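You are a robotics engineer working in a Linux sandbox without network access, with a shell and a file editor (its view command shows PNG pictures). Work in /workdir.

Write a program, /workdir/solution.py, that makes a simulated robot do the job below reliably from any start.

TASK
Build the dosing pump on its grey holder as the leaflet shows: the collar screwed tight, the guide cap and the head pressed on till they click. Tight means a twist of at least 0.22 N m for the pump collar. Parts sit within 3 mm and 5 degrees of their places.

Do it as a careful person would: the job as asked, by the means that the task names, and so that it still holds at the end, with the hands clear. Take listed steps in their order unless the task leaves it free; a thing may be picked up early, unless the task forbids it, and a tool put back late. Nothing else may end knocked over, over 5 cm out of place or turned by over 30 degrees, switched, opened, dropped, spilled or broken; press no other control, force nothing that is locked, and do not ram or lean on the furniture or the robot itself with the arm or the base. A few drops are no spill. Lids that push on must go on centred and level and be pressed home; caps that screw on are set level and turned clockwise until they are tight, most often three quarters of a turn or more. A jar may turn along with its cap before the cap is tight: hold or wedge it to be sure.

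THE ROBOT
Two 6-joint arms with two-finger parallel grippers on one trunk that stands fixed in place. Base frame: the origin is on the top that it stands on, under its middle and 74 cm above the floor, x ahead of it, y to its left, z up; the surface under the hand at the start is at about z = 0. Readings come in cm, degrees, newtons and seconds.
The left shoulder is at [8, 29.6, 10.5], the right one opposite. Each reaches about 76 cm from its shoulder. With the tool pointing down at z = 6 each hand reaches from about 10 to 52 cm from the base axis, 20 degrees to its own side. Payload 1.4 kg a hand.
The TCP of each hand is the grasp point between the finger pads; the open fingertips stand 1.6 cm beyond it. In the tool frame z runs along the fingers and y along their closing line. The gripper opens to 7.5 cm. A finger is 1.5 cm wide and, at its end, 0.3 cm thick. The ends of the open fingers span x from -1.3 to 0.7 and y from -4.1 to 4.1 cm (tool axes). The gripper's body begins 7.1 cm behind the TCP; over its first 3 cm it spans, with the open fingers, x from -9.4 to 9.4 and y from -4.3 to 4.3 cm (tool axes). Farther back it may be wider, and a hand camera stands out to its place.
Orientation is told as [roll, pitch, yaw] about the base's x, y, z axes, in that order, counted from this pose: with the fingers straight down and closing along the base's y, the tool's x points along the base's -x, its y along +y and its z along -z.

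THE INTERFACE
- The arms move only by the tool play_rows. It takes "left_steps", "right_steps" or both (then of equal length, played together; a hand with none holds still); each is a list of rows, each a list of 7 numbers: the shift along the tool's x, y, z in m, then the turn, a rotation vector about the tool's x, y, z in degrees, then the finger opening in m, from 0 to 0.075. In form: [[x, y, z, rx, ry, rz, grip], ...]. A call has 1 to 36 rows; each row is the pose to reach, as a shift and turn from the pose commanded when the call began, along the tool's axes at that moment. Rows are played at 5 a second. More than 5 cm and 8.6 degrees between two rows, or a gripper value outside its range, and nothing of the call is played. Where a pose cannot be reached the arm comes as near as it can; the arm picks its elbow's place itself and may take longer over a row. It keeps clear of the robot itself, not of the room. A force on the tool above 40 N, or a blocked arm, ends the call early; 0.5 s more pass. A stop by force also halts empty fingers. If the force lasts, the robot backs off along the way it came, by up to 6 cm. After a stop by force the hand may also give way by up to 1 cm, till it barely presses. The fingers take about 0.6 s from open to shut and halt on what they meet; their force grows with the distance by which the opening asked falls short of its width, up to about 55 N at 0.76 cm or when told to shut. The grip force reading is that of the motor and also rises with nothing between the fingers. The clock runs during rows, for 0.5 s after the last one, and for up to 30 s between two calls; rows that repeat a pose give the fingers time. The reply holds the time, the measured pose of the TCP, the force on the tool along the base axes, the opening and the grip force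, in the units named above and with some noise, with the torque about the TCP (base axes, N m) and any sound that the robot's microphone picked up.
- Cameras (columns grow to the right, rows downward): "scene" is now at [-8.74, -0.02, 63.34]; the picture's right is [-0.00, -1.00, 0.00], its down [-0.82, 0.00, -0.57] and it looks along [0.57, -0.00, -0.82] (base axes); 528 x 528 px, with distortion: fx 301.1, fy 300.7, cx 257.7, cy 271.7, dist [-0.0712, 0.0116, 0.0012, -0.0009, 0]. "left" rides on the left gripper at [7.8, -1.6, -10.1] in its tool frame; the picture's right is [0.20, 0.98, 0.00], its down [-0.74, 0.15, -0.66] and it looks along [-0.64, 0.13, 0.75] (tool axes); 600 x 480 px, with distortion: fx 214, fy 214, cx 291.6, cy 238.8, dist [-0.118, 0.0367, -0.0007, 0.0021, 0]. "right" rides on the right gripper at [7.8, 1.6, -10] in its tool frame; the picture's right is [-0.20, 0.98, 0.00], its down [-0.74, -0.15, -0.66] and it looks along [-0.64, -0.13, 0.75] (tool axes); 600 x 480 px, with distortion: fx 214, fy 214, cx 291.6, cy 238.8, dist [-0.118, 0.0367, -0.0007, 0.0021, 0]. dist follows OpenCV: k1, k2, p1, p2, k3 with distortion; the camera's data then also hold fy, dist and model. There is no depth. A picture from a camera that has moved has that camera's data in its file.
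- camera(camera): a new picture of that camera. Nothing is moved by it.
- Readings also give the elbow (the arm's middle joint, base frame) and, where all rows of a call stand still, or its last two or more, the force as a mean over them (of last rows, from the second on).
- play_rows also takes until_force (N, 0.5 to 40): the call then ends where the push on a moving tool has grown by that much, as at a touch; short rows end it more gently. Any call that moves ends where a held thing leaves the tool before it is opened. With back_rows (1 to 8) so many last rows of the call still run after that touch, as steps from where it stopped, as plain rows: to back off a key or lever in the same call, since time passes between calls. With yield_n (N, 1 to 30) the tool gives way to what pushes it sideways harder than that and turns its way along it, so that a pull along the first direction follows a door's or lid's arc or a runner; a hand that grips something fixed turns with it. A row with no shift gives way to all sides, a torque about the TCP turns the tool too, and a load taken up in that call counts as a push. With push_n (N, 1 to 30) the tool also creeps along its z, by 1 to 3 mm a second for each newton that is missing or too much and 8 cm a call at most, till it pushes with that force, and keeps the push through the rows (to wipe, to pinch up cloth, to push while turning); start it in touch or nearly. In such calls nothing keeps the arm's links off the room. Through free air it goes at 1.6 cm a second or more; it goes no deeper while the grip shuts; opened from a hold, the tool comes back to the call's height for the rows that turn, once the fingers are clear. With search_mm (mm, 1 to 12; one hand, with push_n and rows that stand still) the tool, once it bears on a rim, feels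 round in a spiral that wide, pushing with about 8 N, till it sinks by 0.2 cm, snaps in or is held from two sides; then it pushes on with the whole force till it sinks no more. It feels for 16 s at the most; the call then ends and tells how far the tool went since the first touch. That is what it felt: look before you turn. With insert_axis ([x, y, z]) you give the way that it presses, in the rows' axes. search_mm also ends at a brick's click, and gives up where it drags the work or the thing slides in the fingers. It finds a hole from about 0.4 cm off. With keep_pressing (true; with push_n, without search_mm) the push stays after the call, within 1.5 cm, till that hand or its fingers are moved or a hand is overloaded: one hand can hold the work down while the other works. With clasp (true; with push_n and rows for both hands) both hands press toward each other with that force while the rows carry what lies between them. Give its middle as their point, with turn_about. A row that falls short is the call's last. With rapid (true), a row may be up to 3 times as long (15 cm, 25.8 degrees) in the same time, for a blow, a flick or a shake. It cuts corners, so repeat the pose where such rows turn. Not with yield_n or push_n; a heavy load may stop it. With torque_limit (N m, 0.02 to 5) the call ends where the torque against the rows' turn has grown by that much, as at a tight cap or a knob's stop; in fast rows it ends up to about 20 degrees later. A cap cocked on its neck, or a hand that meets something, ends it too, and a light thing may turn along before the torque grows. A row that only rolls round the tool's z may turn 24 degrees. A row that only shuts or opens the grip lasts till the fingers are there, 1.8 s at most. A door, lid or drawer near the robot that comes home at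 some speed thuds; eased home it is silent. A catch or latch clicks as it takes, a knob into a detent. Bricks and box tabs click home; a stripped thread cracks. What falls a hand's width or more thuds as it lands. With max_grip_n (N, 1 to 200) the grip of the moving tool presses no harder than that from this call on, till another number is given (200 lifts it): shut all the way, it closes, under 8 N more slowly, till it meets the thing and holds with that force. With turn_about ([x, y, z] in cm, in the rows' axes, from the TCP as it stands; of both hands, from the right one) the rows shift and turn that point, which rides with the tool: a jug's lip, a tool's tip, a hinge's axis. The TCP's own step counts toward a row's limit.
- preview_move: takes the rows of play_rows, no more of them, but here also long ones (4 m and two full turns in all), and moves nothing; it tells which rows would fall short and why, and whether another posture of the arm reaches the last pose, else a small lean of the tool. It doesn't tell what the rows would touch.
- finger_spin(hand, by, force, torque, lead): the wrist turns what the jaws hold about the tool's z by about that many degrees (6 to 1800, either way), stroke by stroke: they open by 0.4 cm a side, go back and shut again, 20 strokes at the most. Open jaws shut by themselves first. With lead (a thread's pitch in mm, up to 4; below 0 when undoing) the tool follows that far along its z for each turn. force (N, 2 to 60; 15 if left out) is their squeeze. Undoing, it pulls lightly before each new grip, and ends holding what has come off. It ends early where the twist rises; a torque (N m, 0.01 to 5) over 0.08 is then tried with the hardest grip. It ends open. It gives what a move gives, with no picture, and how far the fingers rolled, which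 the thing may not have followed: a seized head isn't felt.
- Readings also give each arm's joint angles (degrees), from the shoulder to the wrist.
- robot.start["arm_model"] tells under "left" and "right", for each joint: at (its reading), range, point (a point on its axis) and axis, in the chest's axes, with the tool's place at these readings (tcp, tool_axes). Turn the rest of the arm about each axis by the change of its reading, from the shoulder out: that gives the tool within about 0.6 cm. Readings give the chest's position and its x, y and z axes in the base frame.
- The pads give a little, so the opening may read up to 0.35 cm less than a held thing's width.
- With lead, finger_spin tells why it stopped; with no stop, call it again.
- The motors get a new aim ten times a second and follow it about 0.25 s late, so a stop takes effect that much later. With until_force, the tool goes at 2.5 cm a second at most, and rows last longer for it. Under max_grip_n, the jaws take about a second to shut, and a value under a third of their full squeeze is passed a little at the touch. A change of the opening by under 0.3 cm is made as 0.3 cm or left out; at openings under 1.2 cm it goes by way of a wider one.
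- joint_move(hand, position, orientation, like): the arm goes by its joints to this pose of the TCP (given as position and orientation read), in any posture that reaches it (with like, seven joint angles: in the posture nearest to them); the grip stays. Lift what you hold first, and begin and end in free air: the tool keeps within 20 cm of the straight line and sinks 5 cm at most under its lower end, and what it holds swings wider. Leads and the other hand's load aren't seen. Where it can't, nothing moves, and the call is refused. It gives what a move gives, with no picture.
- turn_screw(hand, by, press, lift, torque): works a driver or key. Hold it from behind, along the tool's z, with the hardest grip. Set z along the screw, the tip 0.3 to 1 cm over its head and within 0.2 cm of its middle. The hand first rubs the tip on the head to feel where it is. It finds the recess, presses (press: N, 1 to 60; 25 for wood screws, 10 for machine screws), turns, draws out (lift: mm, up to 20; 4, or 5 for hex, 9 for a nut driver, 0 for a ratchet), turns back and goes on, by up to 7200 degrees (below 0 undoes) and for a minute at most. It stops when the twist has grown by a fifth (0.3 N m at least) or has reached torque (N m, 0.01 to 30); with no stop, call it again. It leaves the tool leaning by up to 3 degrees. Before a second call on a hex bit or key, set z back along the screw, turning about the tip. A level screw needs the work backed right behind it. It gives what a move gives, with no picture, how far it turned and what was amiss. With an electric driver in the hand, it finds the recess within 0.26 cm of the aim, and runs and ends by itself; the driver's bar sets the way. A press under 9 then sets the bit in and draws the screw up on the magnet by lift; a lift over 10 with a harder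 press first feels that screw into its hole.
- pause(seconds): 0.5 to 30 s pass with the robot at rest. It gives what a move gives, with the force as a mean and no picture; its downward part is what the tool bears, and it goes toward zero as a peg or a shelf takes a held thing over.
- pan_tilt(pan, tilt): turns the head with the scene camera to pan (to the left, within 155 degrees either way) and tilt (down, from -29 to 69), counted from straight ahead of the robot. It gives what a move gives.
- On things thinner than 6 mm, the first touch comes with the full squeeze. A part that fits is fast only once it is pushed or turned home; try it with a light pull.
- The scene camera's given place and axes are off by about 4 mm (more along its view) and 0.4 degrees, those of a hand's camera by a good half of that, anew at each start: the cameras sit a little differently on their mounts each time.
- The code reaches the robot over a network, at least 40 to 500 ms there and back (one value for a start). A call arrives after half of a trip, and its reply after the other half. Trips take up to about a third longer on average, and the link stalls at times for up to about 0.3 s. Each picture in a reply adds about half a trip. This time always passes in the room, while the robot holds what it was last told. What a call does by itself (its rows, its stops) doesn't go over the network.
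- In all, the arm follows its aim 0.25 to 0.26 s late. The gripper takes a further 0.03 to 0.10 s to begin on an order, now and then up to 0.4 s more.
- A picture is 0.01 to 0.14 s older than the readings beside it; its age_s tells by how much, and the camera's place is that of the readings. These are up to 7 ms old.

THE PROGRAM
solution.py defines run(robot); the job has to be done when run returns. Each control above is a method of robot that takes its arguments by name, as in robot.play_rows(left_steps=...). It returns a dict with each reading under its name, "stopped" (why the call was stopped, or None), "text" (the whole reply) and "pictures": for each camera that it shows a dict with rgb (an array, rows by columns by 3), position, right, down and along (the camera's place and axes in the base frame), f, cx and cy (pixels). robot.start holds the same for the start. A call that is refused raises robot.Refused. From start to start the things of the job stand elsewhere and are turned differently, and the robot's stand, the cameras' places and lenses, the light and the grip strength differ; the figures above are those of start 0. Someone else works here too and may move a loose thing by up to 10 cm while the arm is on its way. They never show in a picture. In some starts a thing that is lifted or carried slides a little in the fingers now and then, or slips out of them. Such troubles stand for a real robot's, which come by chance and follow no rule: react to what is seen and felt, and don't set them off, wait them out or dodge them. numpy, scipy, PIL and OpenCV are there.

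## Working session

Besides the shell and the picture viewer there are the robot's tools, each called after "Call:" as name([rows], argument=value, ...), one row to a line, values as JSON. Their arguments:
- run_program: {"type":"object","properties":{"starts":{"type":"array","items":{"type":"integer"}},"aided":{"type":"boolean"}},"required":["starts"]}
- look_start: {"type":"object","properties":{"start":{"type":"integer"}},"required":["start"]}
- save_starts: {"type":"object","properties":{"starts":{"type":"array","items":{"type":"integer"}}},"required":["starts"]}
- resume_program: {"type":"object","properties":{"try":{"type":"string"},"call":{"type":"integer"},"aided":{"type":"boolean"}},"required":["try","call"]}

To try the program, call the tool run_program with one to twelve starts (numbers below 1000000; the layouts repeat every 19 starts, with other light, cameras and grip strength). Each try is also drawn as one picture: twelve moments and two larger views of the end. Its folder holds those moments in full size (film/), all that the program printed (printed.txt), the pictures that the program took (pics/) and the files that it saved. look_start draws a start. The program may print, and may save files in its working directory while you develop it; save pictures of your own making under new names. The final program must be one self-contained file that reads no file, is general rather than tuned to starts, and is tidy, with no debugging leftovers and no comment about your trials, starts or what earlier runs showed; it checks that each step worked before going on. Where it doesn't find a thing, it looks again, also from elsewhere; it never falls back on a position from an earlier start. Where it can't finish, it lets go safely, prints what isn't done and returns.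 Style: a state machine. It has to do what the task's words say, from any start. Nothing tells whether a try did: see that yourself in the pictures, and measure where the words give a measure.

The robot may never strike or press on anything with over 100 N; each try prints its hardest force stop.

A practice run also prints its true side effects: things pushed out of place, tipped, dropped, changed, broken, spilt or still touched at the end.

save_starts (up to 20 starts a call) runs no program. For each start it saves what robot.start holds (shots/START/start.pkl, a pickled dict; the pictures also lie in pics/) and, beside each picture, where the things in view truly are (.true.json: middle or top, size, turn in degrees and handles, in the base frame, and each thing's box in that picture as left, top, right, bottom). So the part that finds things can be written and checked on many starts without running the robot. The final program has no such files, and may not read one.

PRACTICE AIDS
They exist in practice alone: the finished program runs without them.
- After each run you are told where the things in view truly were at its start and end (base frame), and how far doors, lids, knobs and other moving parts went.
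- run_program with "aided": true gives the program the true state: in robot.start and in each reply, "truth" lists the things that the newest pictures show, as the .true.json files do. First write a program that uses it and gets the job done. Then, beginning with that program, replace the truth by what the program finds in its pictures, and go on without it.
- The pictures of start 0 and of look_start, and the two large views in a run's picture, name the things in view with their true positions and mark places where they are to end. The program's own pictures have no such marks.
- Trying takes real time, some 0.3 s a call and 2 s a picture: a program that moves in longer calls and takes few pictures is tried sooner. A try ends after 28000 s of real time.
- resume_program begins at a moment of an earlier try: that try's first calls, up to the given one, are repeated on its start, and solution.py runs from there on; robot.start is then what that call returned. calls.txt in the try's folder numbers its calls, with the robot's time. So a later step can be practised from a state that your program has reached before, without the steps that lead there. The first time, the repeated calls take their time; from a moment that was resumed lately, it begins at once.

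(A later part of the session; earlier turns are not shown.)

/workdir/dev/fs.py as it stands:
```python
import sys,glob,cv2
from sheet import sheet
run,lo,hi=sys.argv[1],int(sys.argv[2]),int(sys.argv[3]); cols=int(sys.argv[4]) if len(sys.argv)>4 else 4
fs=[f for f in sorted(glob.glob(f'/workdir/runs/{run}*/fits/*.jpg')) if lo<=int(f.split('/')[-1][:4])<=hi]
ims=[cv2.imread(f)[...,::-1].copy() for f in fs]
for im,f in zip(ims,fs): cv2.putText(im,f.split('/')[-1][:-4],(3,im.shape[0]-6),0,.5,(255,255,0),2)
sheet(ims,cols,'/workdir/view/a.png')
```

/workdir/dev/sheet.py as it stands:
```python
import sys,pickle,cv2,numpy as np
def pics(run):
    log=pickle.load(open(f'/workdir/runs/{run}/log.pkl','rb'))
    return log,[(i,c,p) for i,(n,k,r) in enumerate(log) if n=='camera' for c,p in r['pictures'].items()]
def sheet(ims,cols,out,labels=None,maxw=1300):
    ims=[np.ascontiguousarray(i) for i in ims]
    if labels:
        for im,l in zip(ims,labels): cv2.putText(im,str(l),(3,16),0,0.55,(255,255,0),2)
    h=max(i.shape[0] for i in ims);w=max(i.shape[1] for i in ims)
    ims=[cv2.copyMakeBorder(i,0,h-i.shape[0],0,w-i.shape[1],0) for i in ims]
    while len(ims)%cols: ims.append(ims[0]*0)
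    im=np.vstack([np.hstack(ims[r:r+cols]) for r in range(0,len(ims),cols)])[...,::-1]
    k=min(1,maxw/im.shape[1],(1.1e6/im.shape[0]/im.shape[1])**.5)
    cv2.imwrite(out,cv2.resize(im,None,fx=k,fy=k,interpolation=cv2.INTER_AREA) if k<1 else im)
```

```bash
cd /workdir; sed -n 1,340p src/h_job.py
```

```text
# ---------------------------------------------------------------- the job

class Job:
    """The state machine. Each state is a method that returns the next one."""

    def __init__(self, robot):
        self.link = Link(robot)
        self.arms = [Arm(self.link, hand) for hand in ("left", "right")]
        self.bench = Bench()
        self.todo = list(STEPS)
        self.grasp = self.held = self.in_hand = None
        self.refuted, self.setbacks, self.calibrated = [], 0, False
        self.failed, self.free_twists, self.cocked, self.brought = [], [], False, False

    @property
    def step(self):
        return self.todo[0]

    @property
    def arm(self):
        return self.grasp.arm

    @property
    def watcher(self):
        return next(arm for arm in self.arms if arm is not self.arm)

    @property
    def gripping(self):
        return self.arm.grip == 0 and -0.45 < self.arm.opening - self.step.width < 0.3

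    @property
    def spout_yaw(self):
        return self.bench.holder.pose.yaw + SPOUT_YAW

    def on_axis(self, height):
        return np.r_[self.bench.holder.pose.p[:2], height]

    # -- moves that several states use

    def travel(self, arm, goal):
        points = hand_points(max(arm.opening, arm.grip))
        if self.held and arm is self.arm:
            points = np.vstack([points, self.in_hand.to_world(surface_points(self.held.solids))])
        other = next(a for a in self.arms if a is not arm)
        if np.linalg.norm(goal.p - arm.pose.p) > 8:
            arm.drift = np.zeros(6)
        reply = arm.move(route(arm, goal, points, self.bench.obstacles() + [OtherArm(other, other.q)]))
        if reply["stopped"]:
            raise Setback(f"the {arm.hand} arm was stopped: {reply['stopped']}")

    def park(self, arm, outwards=15.0):
        goal = parked(arm, outwards)
        if np.linalg.norm(arm.pose.p - goal.p) > 3:
            self.travel(arm, goal)

    def park_both(self):
        for arm in sorted(self.arms, key=lambda arm: -np.linalg.norm(arm.pose.p - arm.chain.points[0])):
            self.park(arm)

    def make_way(self, goal):
        """Park the idle arm where it leaves the working one room at a pose."""
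        idle, q = self.watcher, self.arm.joints_for(goal)
        points = np.vstack([goal.to_world(OPEN_HAND), link_points(self.arm, q)])
        self.park(idle, max((15.0, 45.0, 75.0), key=lambda outwards: min(
            9.0, clearance(points, [OtherArm(idle, idle.joints_for(parked(idle, outwards)))]))))

    def facing_holder(self, arm, back, height, lean, aside=0.0):
        spot = self.on_axis(height) + about_z(arm.heading_to(self.bench.holder.pose.p)) @ [-back, aside, 0]
        return Pose(spot, leaning(arm.heading_to(spot), lean))

    def watch(self):
        """Bring the idle hand's camera as near to the pump as the working hand leaves room for."""
        watcher, worker = self.watcher, OtherArm(self.arm, self.arm.q)
        for lean, back in itertools.product((18, 24, 30), range(15, 21)):
            goal = self.facing_holder(watcher, back, max(self.step.over + 7, 17), lean)
            if clearance(goal.to_world(OPEN_HAND), [worker]) > 1.8 + 0.3 * self.setbacks and watcher.reaches(goal, 0):
                break
        watcher.grip = Arm.WIDEST
        if np.linalg.norm(watcher.pose.p - goal.p) > 1.5:
            self.travel(watcher, goal)

    def release(self):
        """Open the hand and lift it clear of the part."""
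        self.held = None
        self.arm.set_grip(self.step.width + 1.3 if self.bench.on_pump(self.arm.pose.p) else self.grasp.opening)
        self.arm.rise(height_of(self.step.part) - self.step.tip + 2.5)

    def clear_hand(self):
        """Release, if the hand is shut or down among the parts."""
        spot = self.arm.pose.p
        if self.arm.grip == 0 or spot[2] < self.step.tip + 3 + self.step.rest * self.bench.on_pump(spot):
            self.release()

    def sight_holder(self, arm, span):
        view = arm.look()
        bodies = self.bench.fixed + [view.fingers]
        shift = Outline(view, bodies).best_shift(view, span)
        shifts = {(view, body): shift for body in self.bench.fixed}
        support = fit([view], bodies, [Prior(view, view.pose, 1.5, 3.0)], (8, 6, 4, 3, 2, 2), shifts)
        return view, support[view, self.bench.holder][0]

    def measure_held(self, settled=True):
        """Where the held part is, from both hands' pictures. A settled one keeps its place unless it has slid."""
        if not self.gripping:
            raise Setback("it has slipped out")
        views = [self.arm.look(), self.watcher.look()]
        fingers = [view.fingers for view in views]
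        priors = [Prior(view, view.pose, 0.3, 0.5) for view in views]
        fit(views, self.bench.fixed + fingers, priors, (5, 3, 2))
        camera, poses, tries = self.arm.mount.inverse(), [view.pose for view in views], []
        bodies = self.bench.fixed + [self.held] + fingers
        guesses = [(0.15, (2, 2), 0, 0.06) if settled else (0.4, (3, 2, 2), 0, 0.06),
                   (1.0, (6, 4, 3, 2, 2), 0, 0.0), (2.5, (4, 3, 2, 2), 18, -0.05)]
        for slack, spans, reach, bonus in [(0.01, (2,), 0, 0)] if self.held.name == "ball" else guesses:
            if reach and max(tries)[0] > 0.68:
                break
            for view, pose in zip(views, poses):
                view.pose = pose
            self.held.pose = views[0].pose * camera * self.in_hand
            shifts = {(view, self.held): Outline(view, bodies).of(bodies.index(self.held)).best_shift(view, reach)
                      for view in views if reach}
            grip = Prior(self.held, camera * self.in_hand, slack * np.array([0.25, 0.1, 0.4]),
                         slack * np.array([1.0, 4.0, 4.0]), camera.R, views[0], self.in_hand.to_local(PINCH))
            support = fit(views, bodies, priors + [grip], spans, shifts)
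            shares = [(share * count + 2.5) / (count + 8) for share, count in (support[view, self.held] for view in views)]
            tries.append((np.mean(shares) + bonus, shares, slack, self.held.pose, [view.pose for view in views]))
        _, shares, _, self.held.pose, poses = max(tries)
        for arm, view, pose in zip((self.arm, self.watcher), views, poses):
            view.pose = pose
            arm.trust(view)
        self.in_hand = self.arm.pose.inverse() * self.held.pose
        return shares

    def over_pump(self, arm, in_hand, foot):
        """The tool's pose that stands a held part upright over the pump with its foot at a point."""
        part = stood(in_hand, foot, arm.heading_to(self.on_axis(0)))
        if self.step.part == "head":
            part = Pose(foot, about_z(self.spout_yaw))
        return part * in_hand.inverse()

    def tool_for(self, foot):
        return self.over_pump(self.arm, self.in_hand, foot)

    def fits_on(self, arm, in_hand, margin):
        """Whether an arm can put a part on the pump as it holds it."""
        poses = (self.over_pump(arm, in_hand, self.on_axis(z)) for z in (self.step.over + 2.5, self.step.seat))
        return all(arm.joints_for(pose, margin=margin) is not None for pose in poses)

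    def direct_grasp(self, body):
        """The best grasp with which a part goes straight onto the pump, if there is one."""
        options = grasps(self.arms, self.step, body, self.bench.obstacles(body), self.failed)
        return next((grasp for grasp in options
                     if self.fits_on(grasp.arm, carried(body, grasp.pose(self.step, body.pose)), 6.0)), None)

    def landing_for(self, arm, in_hand):
        """The pose in which to put a held part down so that a direct grasp takes it; None if there is none."""
        name, plans = self.step.part, []
        spots, free = self.bench.places(9.0, [body for body in self.bench.loose.values() if body.name != name])
        spots = spots[free & (spots[..., 2] == 0)]
        spot = spots[np.linalg.norm(spots - arm.chain.points[0] * [1, 0.65, 0] - [24, 0, 0], axis=1).argmin()]
        for swing in range(-90, 91, 30):
            landed = Body(name, stood(in_hand, spot, arm.heading_to(spot) + swing))
            second = arm.reaches(landed.pose * in_hand.inverse(), LOOK_HEIGHT) and self.direct_grasp(landed)
            if second:
                plans.append((abs(second.heading - second.arm.heading_to(spot)) + 0.7 * abs(swing), landed.pose))
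        return min(plans, key=lambda plan: plan[0])[1] if plans else None

    def relay_grasp(self, body):
        """A grasp with which a part can be put down where a direct grasp takes it."""
        options = grasps(self.arms, self.step, body, self.bench.obstacles(body), self.failed)
        for grasp in itertools.islice(options, 0, 40, 8):
            if self.landing_for(grasp.arm, carried(body, grasp.pose(self.step, body.pose))):
                return grasp
        raise self.refute(body.name, body.pose, "no grasp reaches it")

    def refute(self, name, pose, reason):
        """Forget a sighting, and keep the next searches off its place."""
        self.refuted.append((name, pose.p))
        del self.bench.loose[name]
        return Setback(reason)

    def foreground(self, view):
        """What a view shows besides the robot and the things that are fixed."""
        clouds, boards = [MAST_CLOUD], []
        for arm in self.arms:
            clouds += view.fingers.clouds if view.camera == arm.hand else arm_clouds(arm)
        for body in self.bench.fixed:
            for solid, cloud in zip(body.solids, body.clouds):
                (boards if solid.paint == "wood" else clouds).append(cloud)
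        return Foreground(view, clouds, boards, self.bench.leaflet.clouds if self.bench.leaflet else [])

    def scan(self, grounds):
        """Place the loose parts by the scene's view, which comes first, and by all views where that leaves doubt."""
        bench, seen = self.bench, []

        def search(name):
            spots, free = bench.places(radius_of(name), seen)
            for part, spot in self.refuted:
                free &= (part != name) | (np.linalg.norm((spots - spot)[..., :2], axis=-1) > 1.5)
            sighting = Sighting(0.0, None) if name == "barrel" else locate(grounds[:1], name, spots, free)
            return locate(grounds, name, spots, free) if sighting.score < SURE and len(grounds) > 1 else sighting

        bench.strangers = []
        for names in (COLOURED, PLAIN):
            sightings = {step.part: search(step.part) for step in self.todo if step.part in names}
            while sightings:
                best = max(sightings, key=lambda name: sightings[name].score)
                score, body = sightings.pop(best)
                if score < (SURE if len(grounds) == 1 else FAINT if best == "barrel" else LIKELY):
                    continue
                bench.loose[body.name] = body
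                seen.append(body)
                for ground in grounds:
                    ground.close(body)
                for name, (_, rival) in sightings.items():
                    if rival and np.linalg.norm(rival.pose.p - body.pose.p) < 7:
                        sightings[name] = search(name)
            if names is COLOURED:
                strangers = [ground.close_strangers() for ground in grounds][0]
                bench.strangers = [Post(centre, top, radius) for centre, radius, top in strangers]

    # -- the machine

    def run(self):
        state = self.start
        while state:
            state = self.advance(state)

    def advance(self, state):
        if self.setbacks > PATIENCE:
            return self.give_up()
        try:
            return state()
        except TROUBLE as setback:
            self.note(setback)
            return self.recover if self.todo else self.give_up

    def note(self, setback):
        print(f"{self.step.part if self.todo else 'end'}: {setback}")
        self.setbacks += 1

    # -- states

    def start(self):
        for arm in self.arms:
            arm.anchor()
            self.park(arm, outwards=0.0)
            self.park(arm)
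        return self.survey

    def survey(self):
        if self.setbacks:
            pan, tilt = GLANCES[self.setbacks % len(GLANCES)]
            self.link.call("pan_tilt", pan=pan, tilt=tilt)
        bench, view = self.bench, self.link.view("scene")
        bench.holder = bench.tray = None
        bench.leaflet = find_leaflet(view)
        ground, bodies = self.foreground(view), []
        for name in ("holder", "tray"):
            score, body = locate([ground], name, SPOTS, True)
            if score < 0.6:
                raise Setback(f"the {name} is not to be seen")
            ground.close(body)
            bodies.append(body)
        fit([view], bodies, [Prior(body, body.pose, (1, 1, 0.01), (0.01, 0.01, 3)) for body in bodies], (4, 3, 2, 2))
        bench.holder, bench.tray = bodies
        self.scan([self.foreground(view)])
        return self.calibrate

    def calibrate(self):
        grounds = [self.foreground(self.link.view("scene"))]
        for arm in self.arms:
            arm.find_mount()
            views = []
            for place in ((14, 20, 22), (5, 18, 16, 8), (3, 13, 10), (5, 18, 22, -8)):
                self.travel(arm, self.facing_holder(arm, *place))
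                view, share = self.sight_holder(arm, 12 if views else 44)
                if share > 0.45:
                    views.append(view)
                    grounds.append(self.foreground(view))
                    arm.calibrate(views, self.on_axis(3.0))
            self.park(arm)
            if len(views) < 3:
                raise Setback(f"the {arm.hand} camera does not find the holder")
        self.scan(grounds)
        self.calibrated = True
        return self.find

    def find(self):
        self.park_both()
        self.scan([self.foreground(self.link.view("scene"))])
        return self.approach if self.step.part in self.bench.loose else self.look_around

    def look_around(self):
        grounds = [self.foreground(self.link.view("scene"))]
        for arm in self.arms:
            shoulder = arm.chain.points[0] * [1, 1, 0]
            for inwards, reach, lean in LOOKOUTS:
                heading = (8 * (self.setbacks % 3) - inwards) * np.sign(shoulder[1])
                self.travel(arm, Pose(shoulder + about_z(heading) @ [reach, 0, 19], leaning(heading, lean)))
                view, share = self.sight_holder(arm, 12)
                if share < 0.45:
                    view.pose = arm.pose * arm.mount
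                grounds.append(self.foreground(view))
            self.park(arm)
        self.scan(grounds)
        if self.step.part not in self.bench.loose:
            self.refuted.clear()
            raise Setback("it is nowhere to be seen")
        return self.approach

    def approach(self):
        body = self.bench.loose[self.step.part]
        self.grasp = self.direct_grasp(body) or self.relay_grasp(body)
        goal = self.grasp.pose(self.step, body.pose).shifted(UP * LOOK_HEIGHT)
        self.make_way(goal)
        self.arm.grip = self.grasp.opening
        self.travel(self.arm, goal)
        return self.pick

    def sight_part(self, body, stand, views, span):
        """Fit a part and its neighbours to one more picture on the way down. Returns the share of its outline found."""
        arm, view = self.arm, self.arm.look()
        view.hide(view.fingers)
        view.guess = view.pose
        views.append(view)
        group = [other for other in self.bench.loose.values() if np.linalg.norm(other.pose.p - body.pose.p) < 6]
        shift = Outline(view, group).best_shift(view, span)
        priors = [Prior(views[0], views[0].guess, (0.3, 0.3, 0.2), 0.4)]
        priors += [Prior(b, (arm.pose_at(a.joints) * arm.mount).inverse() * arm.pose_at(b.joints) * arm.mount, 0.05, 0.15, parent=a)
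                   for a, b in zip(views, views[1:])]
        priors += [Prior(b, stand if b is body else b.pose, (1.5, 1.5, 0.02), (0.1, 0.1, 15 if b.name == "head" else 0.1))
                   for b in group]
        shifts = {(view, b): shift for b in group if len(views) == 1}
        support = fit(views, self.bench.fixed + group, priors, (7, 5, 3, 2, 2) if body.name == "barrel" else (4, 3, 2, 2), shifts)
        arm.trust(view)
        if body.name == "head" and len(views) == 1:
            aim_spout(body, views)
```

```bash
cd /workdir; sed -n 341,680p src/h_job.py
```

```text
        if body.solids[0].paint == "steel":
            outline = Outline(view, [body])
            return np.sum(outline.roughening(view, outline.uv[:, None]) > 0.25) / max(len(outline.uv), 8) - 0.4
        return support[view, body][0]

    def pick(self):
        arm, body = self.arm, self.bench.loose[self.step.part]
        stand, views, stuck = body.pose, [], self.bench.on_pump(body.pose.p)
        for height in (2.0, 0.7, 0.0):
            share = self.sight_part(body, stand, views, 6 if stuck else 24)
            moved = np.linalg.norm(body.pose.p - stand.p) + abs(wrap(body.pose.yaw - stand.yaw)) / 15
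            if share < (0.5 if moved > 2.0 else 0.3):
                raise self.refute(body.name, stand, "it is not where it was seen")
            if moved > 2.0:
                return self.approach
            if body.name == "barrel" and not height:
                arm.set_grip(self.step.width + 0.8)  # narrower than the flange just below
            goal = self.grasp.pose(self.step, body.pose).shifted(UP * height)
            arm.slide(goal, 0.8)
        arm.settle(goal, 0.2 - min(self.step.tip, 0))
        self.sight_part(body, stand, views, 4)
        self.in_hand = carried(body, arm.pose)
        self.in_hand.p[1] += self.grasp.aside - self.in_hand.to_world(UP * self.step.tip)[1]
        arm.set_grip(0, self.step.squeeze)
        if not self.gripping:
            raise Setback("the fingers have not got it")
        self.held, self.brought = self.bench.loose.pop(body.name), stuck
        if stuck and body.name in PRESSED and body.pose.p[2] < self.step.rest + 1:
            return self.press
        arm.rise(self.step.over + 2 - body.pose.p[2] if stuck else LOOK_HEIGHT)
        return self.carry

    def put_down(self):
        landing = self.landing_for(self.arm, self.in_hand)
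        if landing is None:
            raise Setback("there is no room to put it down")
        goal = landing * self.in_hand.inverse()
        self.make_way(goal)
        self.travel(self.arm, goal.shifted(UP * LOOK_HEIGHT))
        self.arm.slide(goal.shifted(-0.15 * UP), 0.5)
        self.held.pose, self.bench.loose[self.held.name] = landing, self.held
        self.release()
        return self.find

    def carry(self):
        if not self.gripping:
            raise Setback("it has slipped out")
        if not self.fits_on(self.arm, self.in_hand, 2.5):
            return self.put_down
        self.brought = True
        self.travel(self.arm, self.tool_for(self.on_axis(self.step.over + 2.5)))
        self.watch()
        return self.align

    def align(self):
        arm, step = self.arm, self.step
        self.link.clicked = False
        self.measure_held(settled=False)
        mouth = self.sight_stem()[0] if step.part in PRESSED else self.on_axis(0)
        for height in sorted({step.over + 1.3, min(step.over, step.entry + 2) + 1.3, step.entry + 0.45})[::-1]:
            arm.slide(self.tool_for(np.r_[mouth[:2], height]), 0.5)
            self.measure_held()
        for _ in range(4):
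            if self.held.pose.tilt > 3.5:
                arm.slide(self.tool_for(np.r_[mouth[:2], step.entry + 0.45]), 0.5)
            elif np.linalg.norm((self.held.pose.p - mouth)[:2]) > 0.06:
                arm.trim(self.in_hand.p, mouth)
            else:
                break
            self.measure_held()
        if np.linalg.norm((self.held.pose.p - mouth)[:2]) > 0.3:
            raise Setback("it does not come over the middle")
        return self.insert

    def sight_stem(self):
        """Where the top of the piston's stem is, which has some play, and the share of its outline found."""
        piston = next(body for body in self.bench.built if body.name == "piston")
        piston.pose = Pose(self.on_axis(7.85))
        views = [arm.look() for arm in self.arms]
        bodies = self.bench.fixed + ([self.held] if self.held else []) + [view.fingers for view in views]
        shifts = {}
        for view in views:
            outline = Outline(view, bodies, 1.5).of(bodies.index(piston))
            outline.keep(outline.points[:, 2] > 15)
            if len(outline.uv) > 4:
                shifts[view, piston] = outline.best_shift(view, 10)
        support = fit(views, bodies, [Prior(piston, piston.pose, (0.03, 0.03, 0.25), (3, 3, 1), pivot=UP)], (2, 2), shifts)
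        return piston.pose.to_world(UP * STEM), max(support[view, piston][0] for view in views)

    def insert(self):
        arm, step = self.arm, self.step
        arm.nudge(self.in_hand.p, self.on_axis(max(step.entry - 0.5, step.seat)), [2], [1])
        self.measure_held()
        for height in sorted({max(step.entry - 2.0, step.seat), step.seat})[::-1]:
            for slack in (0.15, 0.45):
                if self.held.pose.p[2] > height + slack:
                    arm.slide(self.tool_for(self.on_axis(height)), 0.4)
                    self.measure_held()
            if self.held.pose.p[2] > height + 0.65 and not (step.part in PRESSED and height == step.seat):
                raise Setback("it does not go down")
        return self.press if step.part in PRESSED else self.let_go

    def press(self):
        arm = self.arm
        arm.set_grip(0, 200)
        for force in range(4, 37, 3):
            if not self.link.clicked:
                goal = self.tool_for(self.on_axis((arm.pose * self.in_hand).p[2]))
                arm.follow(arm.line(goal, 1.0)[-1:], hold=3, load=-UP * force)
        if not self.link.clicked:
            raise Setback("it does not click")
        for _ in range(3):
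            arm.slide(self.tool_for(self.on_axis(self.step.rest)), 0.5)
            self.measure_held()
            if self.askew(self.held) < 2.0:
                break
        return self.let_go

    def let_go(self):
        if self.step.part == "gasket":
            # The rubber may cling to a fingertip. A pinch lower down frees it and lines it up with the holder's wall.
            self.held = None
            self.arm.set_grip(self.step.width + 1.3)
            self.arm.slide(self.grasp._replace(heading=bearing(-self.arm.pose.R[:, 0])).pose(self.step, Pose(self.on_axis(RIM - 0.6))), 0.5)
            self.arm.set_grip(0, 8)
        self.release()
        return self.check

    def sight_barrel(self):
        """Look down into the barrel and tell what lies uppermost in it."""
        axis, arms = self.on_axis(0), (self.arm, self.watcher)
        for arm in arms:
            arm.drift = np.zeros(6)
        for arm, lean, swing in itertools.product(arms, (10, 13, 16, 20), (0, 30, -30, 60, -60)):
            heading = arm.heading_to(axis) + swing
            eye = axis + about_z(heading) @ [-0.9 - 0.11 * lean, 0, 17.5]
            goal = Pose(eye, leaning(heading, lean)) * Pose(-arm.mount.p)
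            if arm.reaches(goal, 0) and clearance(goal.to_world(OPEN_HAND), self.bench.obstacles()) > 1.5:
                self.park(arms[arm is self.arm])
                self.travel(arm, goal)
                return uppermost(self.sight_holder(arm, 10)[0], axis)
        raise Setback("no camera gets over the barrel")

    def peek(self):
        seen = self.sight_barrel()
        if seen == "blocked":
            self.note("it is caught on the barrel's rim")
            return self.centre
        if seen != self.step.part:
            self.note("it is not in the barrel")
            return self.find
        return self.done

    def centre(self):
        """Bring the fingers together at the pump's top, from two sides.

        That lines the gasket up with the holder, and lets what is caught on the barrel's rim fall in.
        """
        arm, step = self.arm, self.step
        tips, gap = (RIM - 0.6, 0.0) if step.part == "gasket" else (MOUTH + 0.35, step.width + 0.15)
        top = Pose(self.on_axis(tips - step.tip))
        self.park(self.watcher)
        for swing in (-45, 45):
            goal = Grasp(arm, arm.heading_to(top.p) + swing, SCREW_LEAN, Arm.WIDEST).pose(step, top)
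            arm.grip = Arm.WIDEST
            self.travel(arm, goal.shifted(4 * UP))
            arm.trust(self.sight_holder(arm, 6)[0])
            arm.slide(goal, 0.8)
            arm.settle(goal)
            arm.trim(np.zeros(3), goal.p)
            arm.set_grip(gap, 5)
            arm.set_grip(Arm.WIDEST)
            arm.rise(4.0)
        return self.check

    def sight_on_pump(self, heights):
        """The part as it fits both hands' pictures best, starting from some heights, and the share of its outline found."""
        views = [self.arm.look(), self.watcher.look()]
        name, tries = self.step.part, []
        others = [body for body in self.bench.fixed if body.name != name] + [view.fingers for view in views]
        fit(views, others, [Prior(view, view.pose, 0.3, 0.5) for view in views], (5, 3, 2))
        views[1].hide(views[0].fingers)
        for height in heights:
            body = Body(name, Pose(self.on_axis(height), about_z(self.spout_yaw)))
            play = Prior(body, body.pose, *PLAY.get(name, (0.3, (4, 4, 0.1))))
            outlines = [Outline(view, [body] + others, 2.0).of(0) for view in views]
            shifts = {(view, body): outline.best_shift(view, 6) for view, outline in zip(views, outlines)}
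            support = fit(views, others + [body], [play], (4, 3, 2, 2), shifts)
            found, count = np.transpose([support[view, body] for view in views])
            tries.append(Sighting(found @ count / max(count.sum(), 8), body))
            if tries[-1].score > 0.65:
                break
        return max(tries, key=lambda sighting: sighting.score)

    def askew(self, body):
        return abs(wrap(body.pose.yaw - self.spout_yaw)) if body.name == "head" else 0.0

    def sits(self, body, height):
        miss = body.pose.p - self.on_axis(height)
        near = np.linalg.norm(miss[:2]) < 0.28 and abs(miss[2]) < (0.55 if body.name == "piston" else 0.35)
        return near and max(body.pose.tilt, self.askew(body)) < 4.5

    def check(self):
        """Find the part on the pump: in its place, or stuck on the way there."""
        step = self.step
        if not step.rest:
            return self.peek
        if not self.bench.on_pump(self.arm.pose.p):
            goal = self.facing_holder(self.arm, 1, max(step.rest + height_of(step.part), step.over) + 3.5, 24)
            self.make_way(goal)
            self.travel(self.arm, goal)
        self.watch()
        share, body = self.sight_on_pump(np.arange(step.rest, step.over + 0.5, 0.8))
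        if share < 0.55:
            self.note("it is not on the pump")
            return self.find
        if not self.sits(body, step.rest) or step.part in PRESSED and not self.link.clicked:
            self.note("it does not sit right")
            if step.part == "gasket":
                return self.centre
            self.bench.loose[step.part] = body
            return self.approach
        self.bench.loose.pop(step.part, None)
        self.bench.built.append(body)
        return self.screw if step.part == "collar" else self.done

    def done(self):
        self.todo.pop(0)
        self.setbacks, self.failed, self.grasp, self.brought = 0, [], None, False
        return self.find if self.todo else self.finish

    def collar_pose(self, swing, sunk=0.0):
        heading = self.arm.heading_to(self.on_axis(0)) + swing
        foot = Pose(self.on_axis(self.bench.built[-1].pose.p[2] - sunk))
        return self.grasp._replace(heading=heading, lean=SCREW_LEAN).pose(self.step, foot)

    @property
    def swing(self):
        return wrap(bearing(-self.arm.pose.R[:, 0]) - self.arm.heading_to(self.on_axis(0)))

    def stroke(self, end, pace, lead=0.0, **options):
        """Turn the hand about the pump's axis, sinking by lead for each turn."""
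        arm, start, path = self.arm, self.swing, [self.arm.q]
        for swing in np.linspace(start, end, int(abs(end - start) / pace) + 2)[1:]:
            path.append(arm.joints_for(self.collar_pose(swing, lead * (start - swing) / 360), path[-1], margin=0))
            if path[-1] is None:
                raise Setback("the wrist does not get round the collar")
        return arm.follow(path[1:], **options)

    @property
    def twist(self):
        return self.link.reading[f"{self.arm.hand}_ft_torque"][2]

    def take_collar(self, swing):
        """Open the hand, turn it back and grip the collar anew, lightly enough to spare the thread."""
        arm, collar = self.arm, self.bench.built[-1]
        arm.set_grip(7.2)
        arm.slide(self.collar_pose(self.swing))
        self.stroke(swing, 7.0)
        view = arm.look()
        priors = [Prior(view, view.pose, 0.3, 0.5), Prior(collar, collar.pose, (0.1, 0.1, 0.5), (2, 2, 1))]
        fit([view], self.bench.fixed + [view.fingers], priors, (5, 3, 2, 2))
        arm.trust(view)
        arm.slide(self.collar_pose(swing), 0.5)
        arm.set_grip(0, 14)

    def screw(self):
        self.park(self.watcher)
        if len(self.free_twists) > 9:
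            raise Setback("it does not get tight")
        if self.cocked:
            self.take_collar(-STROKE)
            self.stroke(STROKE, 5.5, THREAD_PITCH)
            self.cocked = False
        self.take_collar(STROKE)
        if self.stroke(-STROKE, 5.5, THREAD_PITCH, torque_limit=0.3)["stopped"]:
            return self.tighten
        self.free_twists.append(self.twist)
        return self.screw

    def tighten(self):
        """Turn on in small steps till the twist, less the wrist's own friction, is well past what is asked."""
        wanted = TIGHT + 0.13 + np.median(self.free_twists or [0.1])
        self.take_collar(30.0)
        aim = self.swing
        for squeeze in (14, 19, 24):
            self.arm.set_grip(0, squeeze)
            for _ in range(8):
                aim -= 1.3
                self.stroke(aim, 5.0, hold=3)
                if self.twist > wanted:
                    self.arm.move([self.arm.q])
                    self.release()
                    return self.check_collar
        self.free_twists.append(min(self.twist, 0.15))
        return self.screw

    def check_collar(self):
        self.watch()
        share, body = self.sight_on_pump((TIGHT_HEIGHT, self.step.rest))
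        self.cocked = share < 0.55 or not self.sits(body, TIGHT_HEIGHT)
        if self.cocked:
            raise Setback("it is tight but not down")
        self.bench.built[-1] = body
        return self.done

    def finish(self):
        self.park_both()

    def recover(self):
        if not self.calibrated:
            return self.start
        if self.bench.built and self.bench.built[-1].name == self.step.part == "collar":
            return self.screw
        if self.held and self.gripping:
            self.arm.rise(min(3.0, max(self.step.over + 2.5 - (self.arm.pose * self.in_hand).p[2], 0)))
            return self.carry
        if self.grasp:
            self.failed.append(self.grasp)
            self.clear_hand()
        return self.check if self.brought else self.find

    def give_up(self):
        print("Not done:", ", ".join(step.part for step in self.todo) or "parking the arms")
        with contextlib.suppress(*TROUBLE):
            if self.held and self.gripping:
                self.put_down()
        with contextlib.suppress(*TROUBLE):
            if self.grasp:
                self.clear_hand()
        with contextlib.suppress(*TROUBLE):
            self.finish()


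def run(robot):
    Job(robot).run()
```

```bash
cd /workdir/dev; cat stub.py; cat harness.py | head -120; cat build.py
```

```text
import sys
sys.path.insert(0,'/workdir/dev')
from harness import *
def run(robot):
    verbose(); drive(robot,quiet=True)
"""dev wrapper: logs calls, fits; checkpoints at each state; optional truth for finding"""
import resource, lib, pickle, os, time, traceback, copy
from lib import *
class Proxy:
    def __init__(s,robot,n=0): s.r=robot; s.start=robot.start; s.Refused=robot.Refused; s.n=n; s.log=open('log.pkl','wb'); s.truth={}; s.note(robot.start)
    def note(s,r):
        for t in r.get('truth') or []:
            if t['name']!='leaflet' or t['centre'][1]<40: s.truth[t['name']]=t
    def __getattr__(s,name):
        def f(**k):
            r=getattr(s.r,name)(**k); s.n+=1; s.note(r)
            pickle.dump([(s.n,name,k,dict(r))],s.log); s.log.flush()
            extra=[l for l in r['text'].split('\n') if l.split(':')[0] not in KNOWN and 'joints allow' not in l and l!='taken']
            if r['stopped'] or extra: print(f'   [{s.n} {name}]',r['stopped'],extra)
            return r
        return f
KNOWN={'time_s','chest position','chest axes','head pan, tilt'}|{h+'_'+k for h in('left','right') for k in('position','orientation','force','ft_torque','opening','finger_force','joint angles','elbow','mean force')}
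G={'px':None,'k':0,'state':'','draw':True,'job':None}
_fit=lib.fit
def fit_logged(views,bodies,priors,*a,**k):
    sup=_fit(views,bodies,priors,*a,**k)
    if G['draw'] and any(b.name not in('holder','tray','fingers') and b not in G['job'].bench.built for b in bodies):
        t=time.process_time(); os.makedirs('fits',exist_ok=True); G['k']+=1
        ims=[overlay(v,bodies,420,span=2) for v in views]
        lab=[' '.join(f'{b.name[:4]}{sup[v,b][0]*100:.0f}' for b in bodies if (v,b) in sup and sup[v,b][1]) for v in views]; G['sup']=sup
        sheet(ims,len(ims),f"fits/{G['px'].n:04d}_{G['state']}_{G['k']}.jpg",lab)
    return sup
lib.fit=fit_logged
def wrap_method(cls,name,after):
    f=getattr(cls,name)
    def g(self,*a,**k):
        r=f(self,*a,**k); after(self,r,*a,**k); return r
    g.__name__=name; setattr(cls,name,g)
def true_of(name):
    n={v:k for k,v in TN.items()}[name]; t=G['px'].truth.get(n)
    return t and f"true {t['centre']} tilt {t['tilt']} z {t['foot_top_z']}"+(f" yaw {t['yaw']}" if name=='head' else '')
def save_job(job,state):
    r=job.link.robot; rd=job.link.reading; job.link.robot=None; job.link.reading={k:v for k,v in rd.items() if k!='pictures'}
    os.makedirs('ck',exist_ok=True); pickle.dump((job,state,G['px'].truth),open(f"ck/{G['px'].n}.pkl",'wb')); job.link.robot=r; job.link.reading=rd
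def drive(robot,resume=None,stop=None,state=None,setup=None,quiet=False):
    out=sys.stdout
    if quiet: sys.stdout=open('out.txt','w',buffering=1)
    if resume:
        run,n=resume; px=Proxy(robot,n); job,name,truth=pickle.load(open(glob.glob(f'/workdir/runs/{run}*/ck/{n}.pkl')[0],'rb')); job.link.robot=px; upgrade(job)
        px.truth={**truth,**px.truth}; name=state or name
    else:
        px=Proxy(robot); job=lib.Job(px); name='start'
    G['px']=px; G['job']=job
    if setup: setup(job)
    try:
        while name:
            G['state']=name+'_'+(job.todo[0].part if job.todo else ''); save_job(job,name)
            print(f"== {px.n} t={job.link.reading['time_s']} cpu={time.process_time():.0f}/{resource.getrusage(0).ru_maxrss>>10} {G['state']}")
            if stop and stop(job,name): break
            nxt=job.advance(getattr(job,name)) if hasattr(job,'advance') else getattr(job,name)()
            name=nxt.__name__ if nxt else None
    except Exception: print(traceback.format_exc()[-1500:])
    finally:
        px.log.close(); sys.stdout=out
        if quiet:
            L=open('out.txt').read().split('\n'); print(*[l[:150] for l in L if l and (l[0] not in ' =' or 'File' in l)][:14],'END',G['state'],sep='\n')
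    return job
def verbose():
    J=lib.Job
    wrap_method(J,'measure_held',lambda s,r,**k:print('  held',s.held.pose.p-s.on_axis(0),f'tilt {s.held.pose.tilt:.1f} yaw {s.held.pose.yaw:.0f} sup',np.array(r),'in',s.in_hand.p,f'o {s.arm.opening}','F',s.link.reading[s.arm.hand+'_force'],true_of(s.held.name)))
    wrap_method(J,'sight_part',lambda s,r,b,*a:print('  part',b.pose.p,f'sup {r:.2f} toolerr',s.arm.pose.p-s.grasp.pose(s.step,b.pose).p,true_of(b.name)))
    wrap_method(J,'approach',lambda s,r:s.grasp and print('  grasp',s.arm.hand,np.array(s.grasp[1:]),'radial',round(s.arm.heading_to(s.arm.pose.p))))
    wrap_method(lib.Arm,'calibrate',lambda s,r,*a:print('  cal',s.hand,s.offsets,s.base_shift,f'max {r:.1f}'))
    wrap_method(lib.Arm,'set_grip',lambda s,r,*a:print('  grip',a,s.opening,s.link.reading[s.hand+'_finger_force']))
    wrap_method(lib.Arm,'slide',lambda s,r,g,*a,**k:print('     slide err',s.pose.p-g.p))
    wrap_method(lib.Arm,'nudge',lambda s,r,p,g,ax,*a,**k:print('     nudge err',(s.pose.to_world(p)-g)[ax]))

    wrap_method(J,'scan',lambda s,r,g,**k:print('  scan',len(g),' '.join(f"{n[:4]}({b.pose.p[0]:.0f},{b.pose.p[1]:.0f})" for n,b in s.bench.loose.items())))
    wrap_method(J,'sight_on_pump',lambda s,r,h:print('  built',r.body.name,r.body.pose.p-s.on_axis(0),f'tilt {r.body.pose.tilt:.1f} yaw {r.body.pose.yaw:.1f} {r.score:.2f}',true_of(r.body.name)))
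    wrap_method(lib.Arm,'anchor',lambda s,r:print('     anchor',s.hand))
    wrap_method(J,'note',lambda s,r,e:isinstance(e,ValueError) and print(traceback.format_exc()[-900:]))
    wrap_method(J,'stroke',lambda s,r,*a,**k:s.arm.grip==0 and print('   stroke',f'{s.swing:.1f} twist {s.twist:.2f} free {np.median(s.free_twists or [0]):.2f}',s.bench.built[-1].pose.p-s.on_axis(0),true_of('collar')))
    wrap_method(J,'sight_stem',lambda s,r:print('  stem',r[0]-s.on_axis(0),round(r[1],2),true_of('piston')))
    wrap_method(lib.Arm,'follow',lambda s,r,*a,**k:k.get('load') is not None and print('   load',k['load'][2],(s.pose*G['job'].in_hand).p-G['job'].on_axis(0),round((s.pose*G['job'].in_hand).tilt,1),r[s.hand+'_force']))
    wrap_method(J,'sight_barrel',lambda s,r:print('  inside',r))
import glob
open('/workdir/solution.py','w').write(''.join(open(f).read() for f in sorted(glob.glob('/workdir/src/*.py'))))
```

```bash
cd /workdir/runs; grep -n "" 035_start44/out.txt | sed -n 1,60p | cut -c1-220
```

```text
1:== 0 t=0.0 cpu=0/118 start_gasket
2:     anchor left
3:     anchor right
4:== 6 t=12.3 cpu=1/118 survey_gasket
5:  scan 1 cap(43,-20) cage(21,4) head(15,-14) coll(24,-20) ball(27,20) gask(38,7) pist(32,-34) spri(34,-27)
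6:== 7 t=12.3 cpu=5/150 calibrate_gasket
7:  cal left [ 0.15 -0.52  1.53 -0.04  0.51  1.57] [-0.14  0.03 -0.01] max 0.5
8:  cal left [ 0.23 -0.86  1.69  0.3   0.32  1.59] [ 0.07 -0.09 -0.01] max 0.9
9:  cal left [-0.16 -0.65  1.48  0.37  0.14  1.36] [-0.01 -0.16 -0.02] max 1.6
10:  cal left [-0.14 -0.69  1.58  0.38  0.15  1.33] [ 0.05 -0.17 -0.02] max 1.7
11:  cal right [-0.04  0.24  0.53  1.72  0.32 -2.98] [ 0.08 -0.14  0.  ] max 1.0
12:  cal right [-0.89  0.37  0.35  2.03 -0.04 -3.86] [0.04 0.01 0.01] max 1.4
13:  cal right [-0.23 -0.35  0.66  2.7   0.28 -3.34] [0.49 0.27 0.05] max 2.4
14:  cal right [-0.86 -0.49  0.49  3.11 -0.05 -4.01] [0.36 0.49 0.05] max 3.6
15:  scan 9 cap(43,-20) cage(21,4) head(15,-14) coll(24,-20) ball(27,20) gask(38,7) pist(32,-34) spri(34,-27) barr(35,15)
16:== 28 t=56.2 cpu=16/262 find_gasket
17:  scan 1 cap(43,-20) cage(21,4) head(15,-14) coll(24,-20) ball(27,20) gask(38,7) pist(32,-34) spri(34,-27) barr(35,15)
18:== 29 t=56.2 cpu=20/262 approach_gasket
19:  grasp right [93.94 22.    1.4   2.15  0.  ] radial 47
20:== 30 t=78.8 cpu=27/262 pick_gasket
21:  part [38.33  7.35  1.65] sup 0.92 toolerr [-0.08 -0.11  3.64] true [38.7, 7.5, 1.9] tilt 0 z [1.7, 2.1]
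22:     anchor right
23:     slide err [-0.05 -0.03 -0.13]
24:  part [38.33  7.35  1.63] sup 0.91 toolerr [-0.15 -0.07  1.59] true [38.7, 7.5, 1.9] tilt 0 z [1.7, 2.1]
25:     slide err [-0.11 -0.03 -0.12]
26:  part [38.34  7.36  1.62] sup 0.82 toolerr [-0.13 -0.03  0.56] true [38.7, 7.5, 1.9] tilt 0 z [1.7, 2.1]
27:     slide err [-0.03 -0.02 -0.06]
28:  part [38.34  7.37  1.61] sup 0.80 toolerr [-0.07 -0.   -0.06] true [38.7, 7.5, 1.9] tilt 0 z [1.7, 2.1]
29:  grip (0, 12) 0.65 11.8
30:     slide err [ 0.    0.   -0.18]
31:== 40 t=92.5 cpu=28/262 carry_gasket
32:== 42 t=100.2 cpu=29/262 align_gasket
33:  held [ 0.11  0.43 10.21] tilt 2.0 yaw -55 sup [0.82 0.73] in [-0.15  2.1   1.77] o 0.65 F [3.4, 2.4, 1.8] true [33.3, -4.6, 10.4] tilt 3 z [10.1, 10.7]
34:     slide err [-0.06 -0.04 -0.06]
35:  held [ 0.15 -0.24  9.29] tilt 0.2 yaw -56 sup [0.63 0.64] in [-0.17  2.1   1.8 ] o 0.65 F [2.7, 1.5, 1.6] true [33.3, -5.3, 9.5] tilt 1 z [9.3, 9.8]
36:     slide err [-0.04 -0.12 -0.14]
37:  held [-0.11 -0.07  8.45] tilt 0.6 yaw -56 sup [0.6  0.47] in [-0.17  2.1   1.82] o 0.65 F [0.3, -1.1, 2.1] true [33.1, -5.2, 8.7] tilt 1 z [8.4, 8.9]
38:     nudge err [0.06 0.07]
39:     nudge err [0.05 0.06]
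40:     nudge err [-0.04 -0.01]
41:  held [-0.03  0.03  8.41] tilt 1.3 yaw -56 sup [0.6  0.49] in [-0.18  2.1   1.86] o 0.65 F [-0.3, 0.0, -0.1] true [33.2, -5.1, 8.6] tilt 1 z [8.4, 8.9]
42:== 55 t=113.3 cpu=32/262 insert_gasket
43:     nudge err [0.31]
44:  held [-0.05  0.04  8.35] tilt 1.5 yaw -56 sup [0.58 0.5 ] in [-0.19  2.11  1.87] o 0.65 F [-2.8, -2.4, 1.6] true [33.2, -5.1, 8.6] tilt 1 z [8.3, 8.8]
45:     slide err [ 0.03 -0.02  0.36]
46:  held [-0.03  0.06  8.37] tilt 0.4 yaw -56 sup [0.56 0.59] in [-0.2   2.11  1.92] o 0.65 F [-3.1, -2.3, 0.5] true [33.2, -5.1, 8.6] tilt 2 z [8.3, 8.9]
47:== 61 t=120.6 cpu=35/262 let_go_gasket
48:  grip (1.9,) 1.94 0.1
49:     slide err [-0.11 -0.03 -0.01]
50:  grip (0, 8) 1.06 21.9
51:  grip (1.9,) 1.86 0.0
52:     slide err [0.06 0.07 0.25]
53:== 66 t=131.3 cpu=35/262 check_gasket
54:  built gasket [0.11 0.29 8.11] tilt 1.3 yaw -89.5 0.60 true [33.2, -4.8, 8.2] tilt 0 z [8.0, 8.4]
55:gasket: it does not sit right
56:== 68 t=131.3 cpu=35/262 centre_gasket
57:     slide err [ 0.06 -0.06 -0.11]
58:     nudge err [0.01 0.  ]
59:  grip (0.0, 5) 4.98 5.2
60:  grip (7.5,) 7.49 0.0
```

```bash
cd /workdir/runs; grep -n "" 035_start44/out.txt | sed -n 60,105p | cut -c1-200; echo; grep -n "" 035_start51/out.txt | sed -n 15,70p | cut -c1-200
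```

```text
60:  grip (7.5,) 7.49 0.0
61:     slide err [-0.03 -0.07 -0.04]
62:     slide err [-0.15  0.14 -0.06]
63:     nudge err [ 0.02 -0.06]
64:     nudge err [ 0.02 -0.06]
65:     nudge err [-0.01 -0.03]
66:  grip (0.0, 5) 5.02 5.5
67:  grip (7.5,) 7.49 0.1
68:     slide err [0.05 0.   0.07]
69:== 85 t=171.2 cpu=36/262 check_gasket
70:  built gasket [-0.41 -0.32  7.83] tilt 1.5 yaw -89.5 0.59 true [32.7, -5.1, 8.2] tilt 0 z [8.0, 8.4]
71:gasket: it does not sit right
72:== 88 t=175.3 cpu=37/262 centre_gasket
73:     slide err [-0.02 -0.04  0.05]
74:  grip (0.0, 5) 5.02 5.4
75:  grip (7.5,) 7.49 0.1
76:     slide err [-0.02 -0.03 -0.  ]
77:     slide err [ 0.05 -0.04 -0.15]
78:     nudge err [ 0.02 -0.01]
79:  grip (0.0, 5) 4.98 5.9
80:  grip (7.5,) 7.49 0.0
81:     slide err [ 0.07 -0.1   0.01]
82:== 102 t=212.1 cpu=38/262 check_gasket
83:  built gasket [0.13 0.11 7.78] tilt 0.7 yaw -89.5 0.62 true [33.1, -4.8, 8.2] tilt 0 z [8.0, 8.4]
84:== 105 t=216.2 cpu=38/262 done_gasket
85:== 105 t=216.2 cpu=38/262 find_barrel
86:  scan 1 cap(43,-20) cage(21,4) head(15,-14) coll(24,-20) ball(27,20) pist(32,-34) spri(34,-27) barr(35,15)
87:== 108 t=226.9 cpu=41/262 approach_barrel
88:  grasp left [-27.82  22.     5.72   0.     0.  ] radial -28
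89:== 109 t=233.4 cpu=41/262 pick_barrel
90:  part [35.1  14.34 -0.  ] sup 0.72 toolerr [-0.52  0.38  4.61] true [35.6, 14.5, 4.2] tilt 0 z [0.0, 8.4]
91:     slide err [ 0.03 -0.1   0.13]
92:  part [35.12 14.33 -0.01] sup 0.86 toolerr [ 0.05 -0.14  2.18] true [35.6, 14.5, 4.2] tilt 0 z [0.0, 8.4]
93:     slide err [ 0.14 -0.02  0.06]
94:  part [35.14 14.33 -0.02] sup 0.88 toolerr [ 0.08 -0.15  0.78] true [35.6, 14.5, 4.2] tilt 0 z [0.0, 8.4]
95:  grip (4.32,) 4.29 0.1
96:     slide err [-0.01 -0.06  0.03]
97:  part [35.17 14.32 -0.02] sup 0.74 toolerr [-0.05 -0.06 -0.04] true [35.7, 14.5, 4.2] tilt 1 z [0.0, 8.5]
98:  grip (0, 25) 3.46 24.4
99:     slide err [-0.15  0.09 -0.11]
100:== 119 t=247.8 cpu=43/262 carry_barrel
101:== 121 t=255.1 cpu=43/262 align_barrel
102:  held [-0.18  0.09 10.32] tilt 0.6 yaw -25 sup [0.75 0.7 ] in [2.88 0.01 8.27] o 3.46 F [-4.1, 5.1, -4.3] true [32.8, -5.0, 14.5] tilt 1 z [10.3, 18.8]
103:     slide err [ 0.05 -0.11 -0.3 ]
104:  held [-0.   -0.17  9.22] tilt 0.6 yaw -25 sup [0.79 0.67] in [2.88 0.02 8.27] o 3.46 F [4.4, -4.7, 2.9] true [33.0, -5.2, 13.4] tilt 1 z [9.2, 17.7]
105:     slide err [-0.01 -0.03 -0.25]

15:  scan 9 cap(32,-26) head(24,-15) cage(32,23) coll(43,-10) pist(39,-25) gask(38,13) spri(23,-3) barr(46,3) ball(32,21)
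16:== 28 t=51.9 cpu=19/261 find_gasket
17:  scan 1 cap(32,-26) head(24,-15) cage(32,23) coll(43,-10) pist(39,-25) gask(38,13) spri(23,-3) barr(46,3) ball(32,21)
18:== 29 t=51.9 cpu=22/261 approach_gasket
19:  grasp left [-87.99  22.     1.4    2.15   0.  ] radial -29
20:== 30 t=73.7 cpu=27/261 pick_gasket
21:  part [37.33 13.21  1.66] sup 0.93 toolerr [0.69 0.35 4.66] true [37.9, 12.2, 1.9] tilt 0 z [1.7, 2.1]
22:     slide err [ 0.   -0.11 -0.17]
23:  part [37.33 13.2   1.65] sup 0.91 toolerr [ 0.04 -0.1   1.86] true [37.9, 12.2, 1.9] tilt 0 z [1.7, 2.1]
24:     slide err [-0.08  0.11 -0.07]
25:  part [37.33 13.2   1.65] sup 0.97 toolerr [-0.14 -0.02  0.63] true [37.9, 12.2, 1.9] tilt 0 z [1.7, 2.1]
26:     slide err [-0.06 -0.07 -0.06]
27:  part [37.34 13.2   1.65] sup 0.92 toolerr [-0.07 -0.09 -0.06] true [37.9, 12.2, 1.9] tilt 0 z [1.7, 2.1]
28:  grip (0, 12) 0.0 42.1
29:gasket: the fingers have not got it
30:== 38 t=82.8 cpu=28/261 recover_gasket
31:  grip (1.4,) 1.41 0.1
32:     slide err [ 0.09 -0.05  0.02]
33:== 40 t=86.0 cpu=28/261 find_gasket
34:  scan 1 cap(32,-26) head(24,-15) cage(32,23) coll(43,-10) pist(39,-25) gask(38,13) spri(23,-3) barr(46,3) ball(32,21)
35:== 42 t=91.5 cpu=32/261 approach_gasket
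36:  grasp left [-87.99  22.     1.4    2.15   0.  ] radial -29
37:== 43 t=106.3 cpu=38/261 pick_gasket
38:  part [37.79 12.99  1.66] sup 0.32 toolerr [-0.02  0.55  4.54] true [37.7, 12.2, 1.9] tilt 22 z [0.7, 3.1]
39:     slide err [-0.03  0.01  0.04]
40:  part [37.87 12.97  1.66] sup 0.20 toolerr [-0.07  0.06  2.03] true [37.7, 12.2, 1.9] tilt 22 z [0.7, 3.1]
41:gasket: it is not where it was seen
42:== 46 t=108.9 cpu=38/261 recover_gasket
43:== 46 t=108.9 cpu=38/261 find_gasket
44:  scan 1 cap(32,-26) head(24,-15) cage(32,23) coll(43,-10) pist(39,-25) spri(23,-3) barr(46,3) ball(32,21)
45:== 48 t=114.6 cpu=42/261 look_around_gasket
46:  scan 9 cap(32,-26) head(24,-15) cage(32,23) coll(43,-10) pist(39,-25) spri(23,-3) barr(46,3) ball(31,20) gask(36,14)
47:== 67 t=150.3 cpu=58/321 approach_gasket
48:  grasp left [-28.66  22.     2.8    2.15   0.  ] radial -33
49:== 68 t=165.5 cpu=58/321 pick_gasket
50:  part [36.81 13.07  1.66] sup 0.32 toolerr [-1.13  0.33  4.33] true [37.7, 12.2, 1.9] tilt 22 z [0.7, 3.1]
51:     slide err [-0.01 -0.03  0.02]
52:  part [37.68 13.04  1.66] sup 0.30 toolerr [-0.61 -0.03  2.38] true [37.7, 12.2, 1.9] tilt 22 z [0.7, 3.1]
53:     slide err [0.15 0.15 0.12]
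54:  part [37.85 13.05  1.65] sup 0.31 toolerr [0.08 0.08 0.81] true [37.7, 12.2, 1.9] tilt 22 z [0.7, 3.1]
55:     slide err [-0.04 -0.09  0.22]
56:  part [37.88 13.06  1.65] sup 0.30 toolerr [0.04 0.12 0.24] true [37.7, 12.2, 1.9] tilt 22 z [0.7, 3.1]
57:  grip (0, 12) 0.57 6.9
58:     slide err [0.1  0.05 0.02]
59:== 77 t=178.4 cpu=60/321 carry_gasket
60:== 79 t=185.3 cpu=60/321 align_gasket
61:  held [-0.11  0.08 10.28] tilt 2.1 yaw -17 sup [0.8  0.88] in [0.39 2.16 1.91] o 0.53 F [-1.0, 1.3, -1.3] true [32.9, 0.1, 10.6] tilt 3 z [10.2, 11.0]
62:     slide err [ 0.04  0.04 -0.09]
63:  held [-0.01  0.02  9.21] tilt 0.4 yaw -17 sup [0.64 0.73] in [0.4  2.15 1.92] o 0.53 F [3.3, -3.7, 1.2] true [33.0, 0.0, 9.5] tilt 1 z [9.3, 9.8]
64:     slide err [-0.    0.03  0.05]
65:  held [0.05 0.06 8.73] tilt 0.4 yaw -16 sup [0.62 0.66] in [0.41 2.15 1.92] o 0.53 F [0.3, 0.1, 1.4] true [33.1, 0.0, 9.0] tilt 1 z [8.8, 9.3]
66:     nudge err [-0.02 -0.  ]
67:  held [0.01 0.03 8.68] tilt 0.3 yaw -16 sup [0.62 0.65] in [0.41 2.15 1.92] o 0.53 F [-0.6, 1.0, 0.8] true [33.0, 0.0, 9.0] tilt 1 z [8.8, 9.2]
68:== 90 t=193.6 cpu=62/321 insert_gasket
69:     nudge err [-0.08]
70:  held [-0.02  0.04  7.94] tilt 1.0 yaw -16 sup [0.72 0.65] in [0.4  2.16 1.88] o 0.53 F [-0.9, 1.4, 0.4] true [33.0, 0.0, 8.3] tilt 2 z [8.0, 8.6]
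```

```bash
cd /workdir/dev; ls ../runs/035_start51/fits | head -12; python fs.py 035_start51 30 46 3; grep -n "cal " ../runs/035_start51/out.txt; sed -n 1,12p ../runs/035_start51/printed.txt | cut -c1-200
```

```text
0031_pick_gasket_1.jpg
0033_pick_gasket_2.jpg
0035_pick_gasket_3.jpg
0037_pick_gasket_4.jpg
0044_pick_gasket_5.jpg
0046_pick_gasket_6.jpg
0069_pick_gasket_7.jpg
0071_pick_gasket_8.jpg
0073_pick_gasket_9.jpg
0075_pick_gasket_10.jpg
0081_align_gasket_11.jpg
0081_align_gasket_12.jpg
7:  cal left [ 0.08 -2.05  2.38  0.27  1.3  -0.98] [-0.1   0.16 -0.01] max 0.8
8:  cal left [ 0.58 -1.04  1.59  0.19  1.45 -0.6 ] [-0.18  0.55 -0.02] max 1.1
9:  cal left [ 0.13 -0.8   1.44  0.12  1.31 -0.91] [-0.35  0.51 -0.03] max 1.3
10:  cal left [ 0.41 -0.8   1.57  0.06  1.4  -0.57] [-0.25  0.64 -0.02] max 1.7
11:  cal right [ 2.42  1.08 -0.49  0.61  2.03 -0.25] [-0.07  0.16  0.01] max 0.8
12:  cal right [ 0.48  0.49 -0.07  0.84  1.34 -2.11] [-0.32  0.88  0.  ] max 1.8
13:  cal right [ 0.84  0.22  0.09  1.    1.37 -1.8 ] [-0.08  0.95 -0.02] max 1.9
14:  cal right [ 0.84 -0.04  0.37  0.98  1.35 -1.86] [-0.06  1.05 -0.03] max 2.1
gasket: the fingers have not got it
gasket: it is not where it was seen
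END
finish_
```

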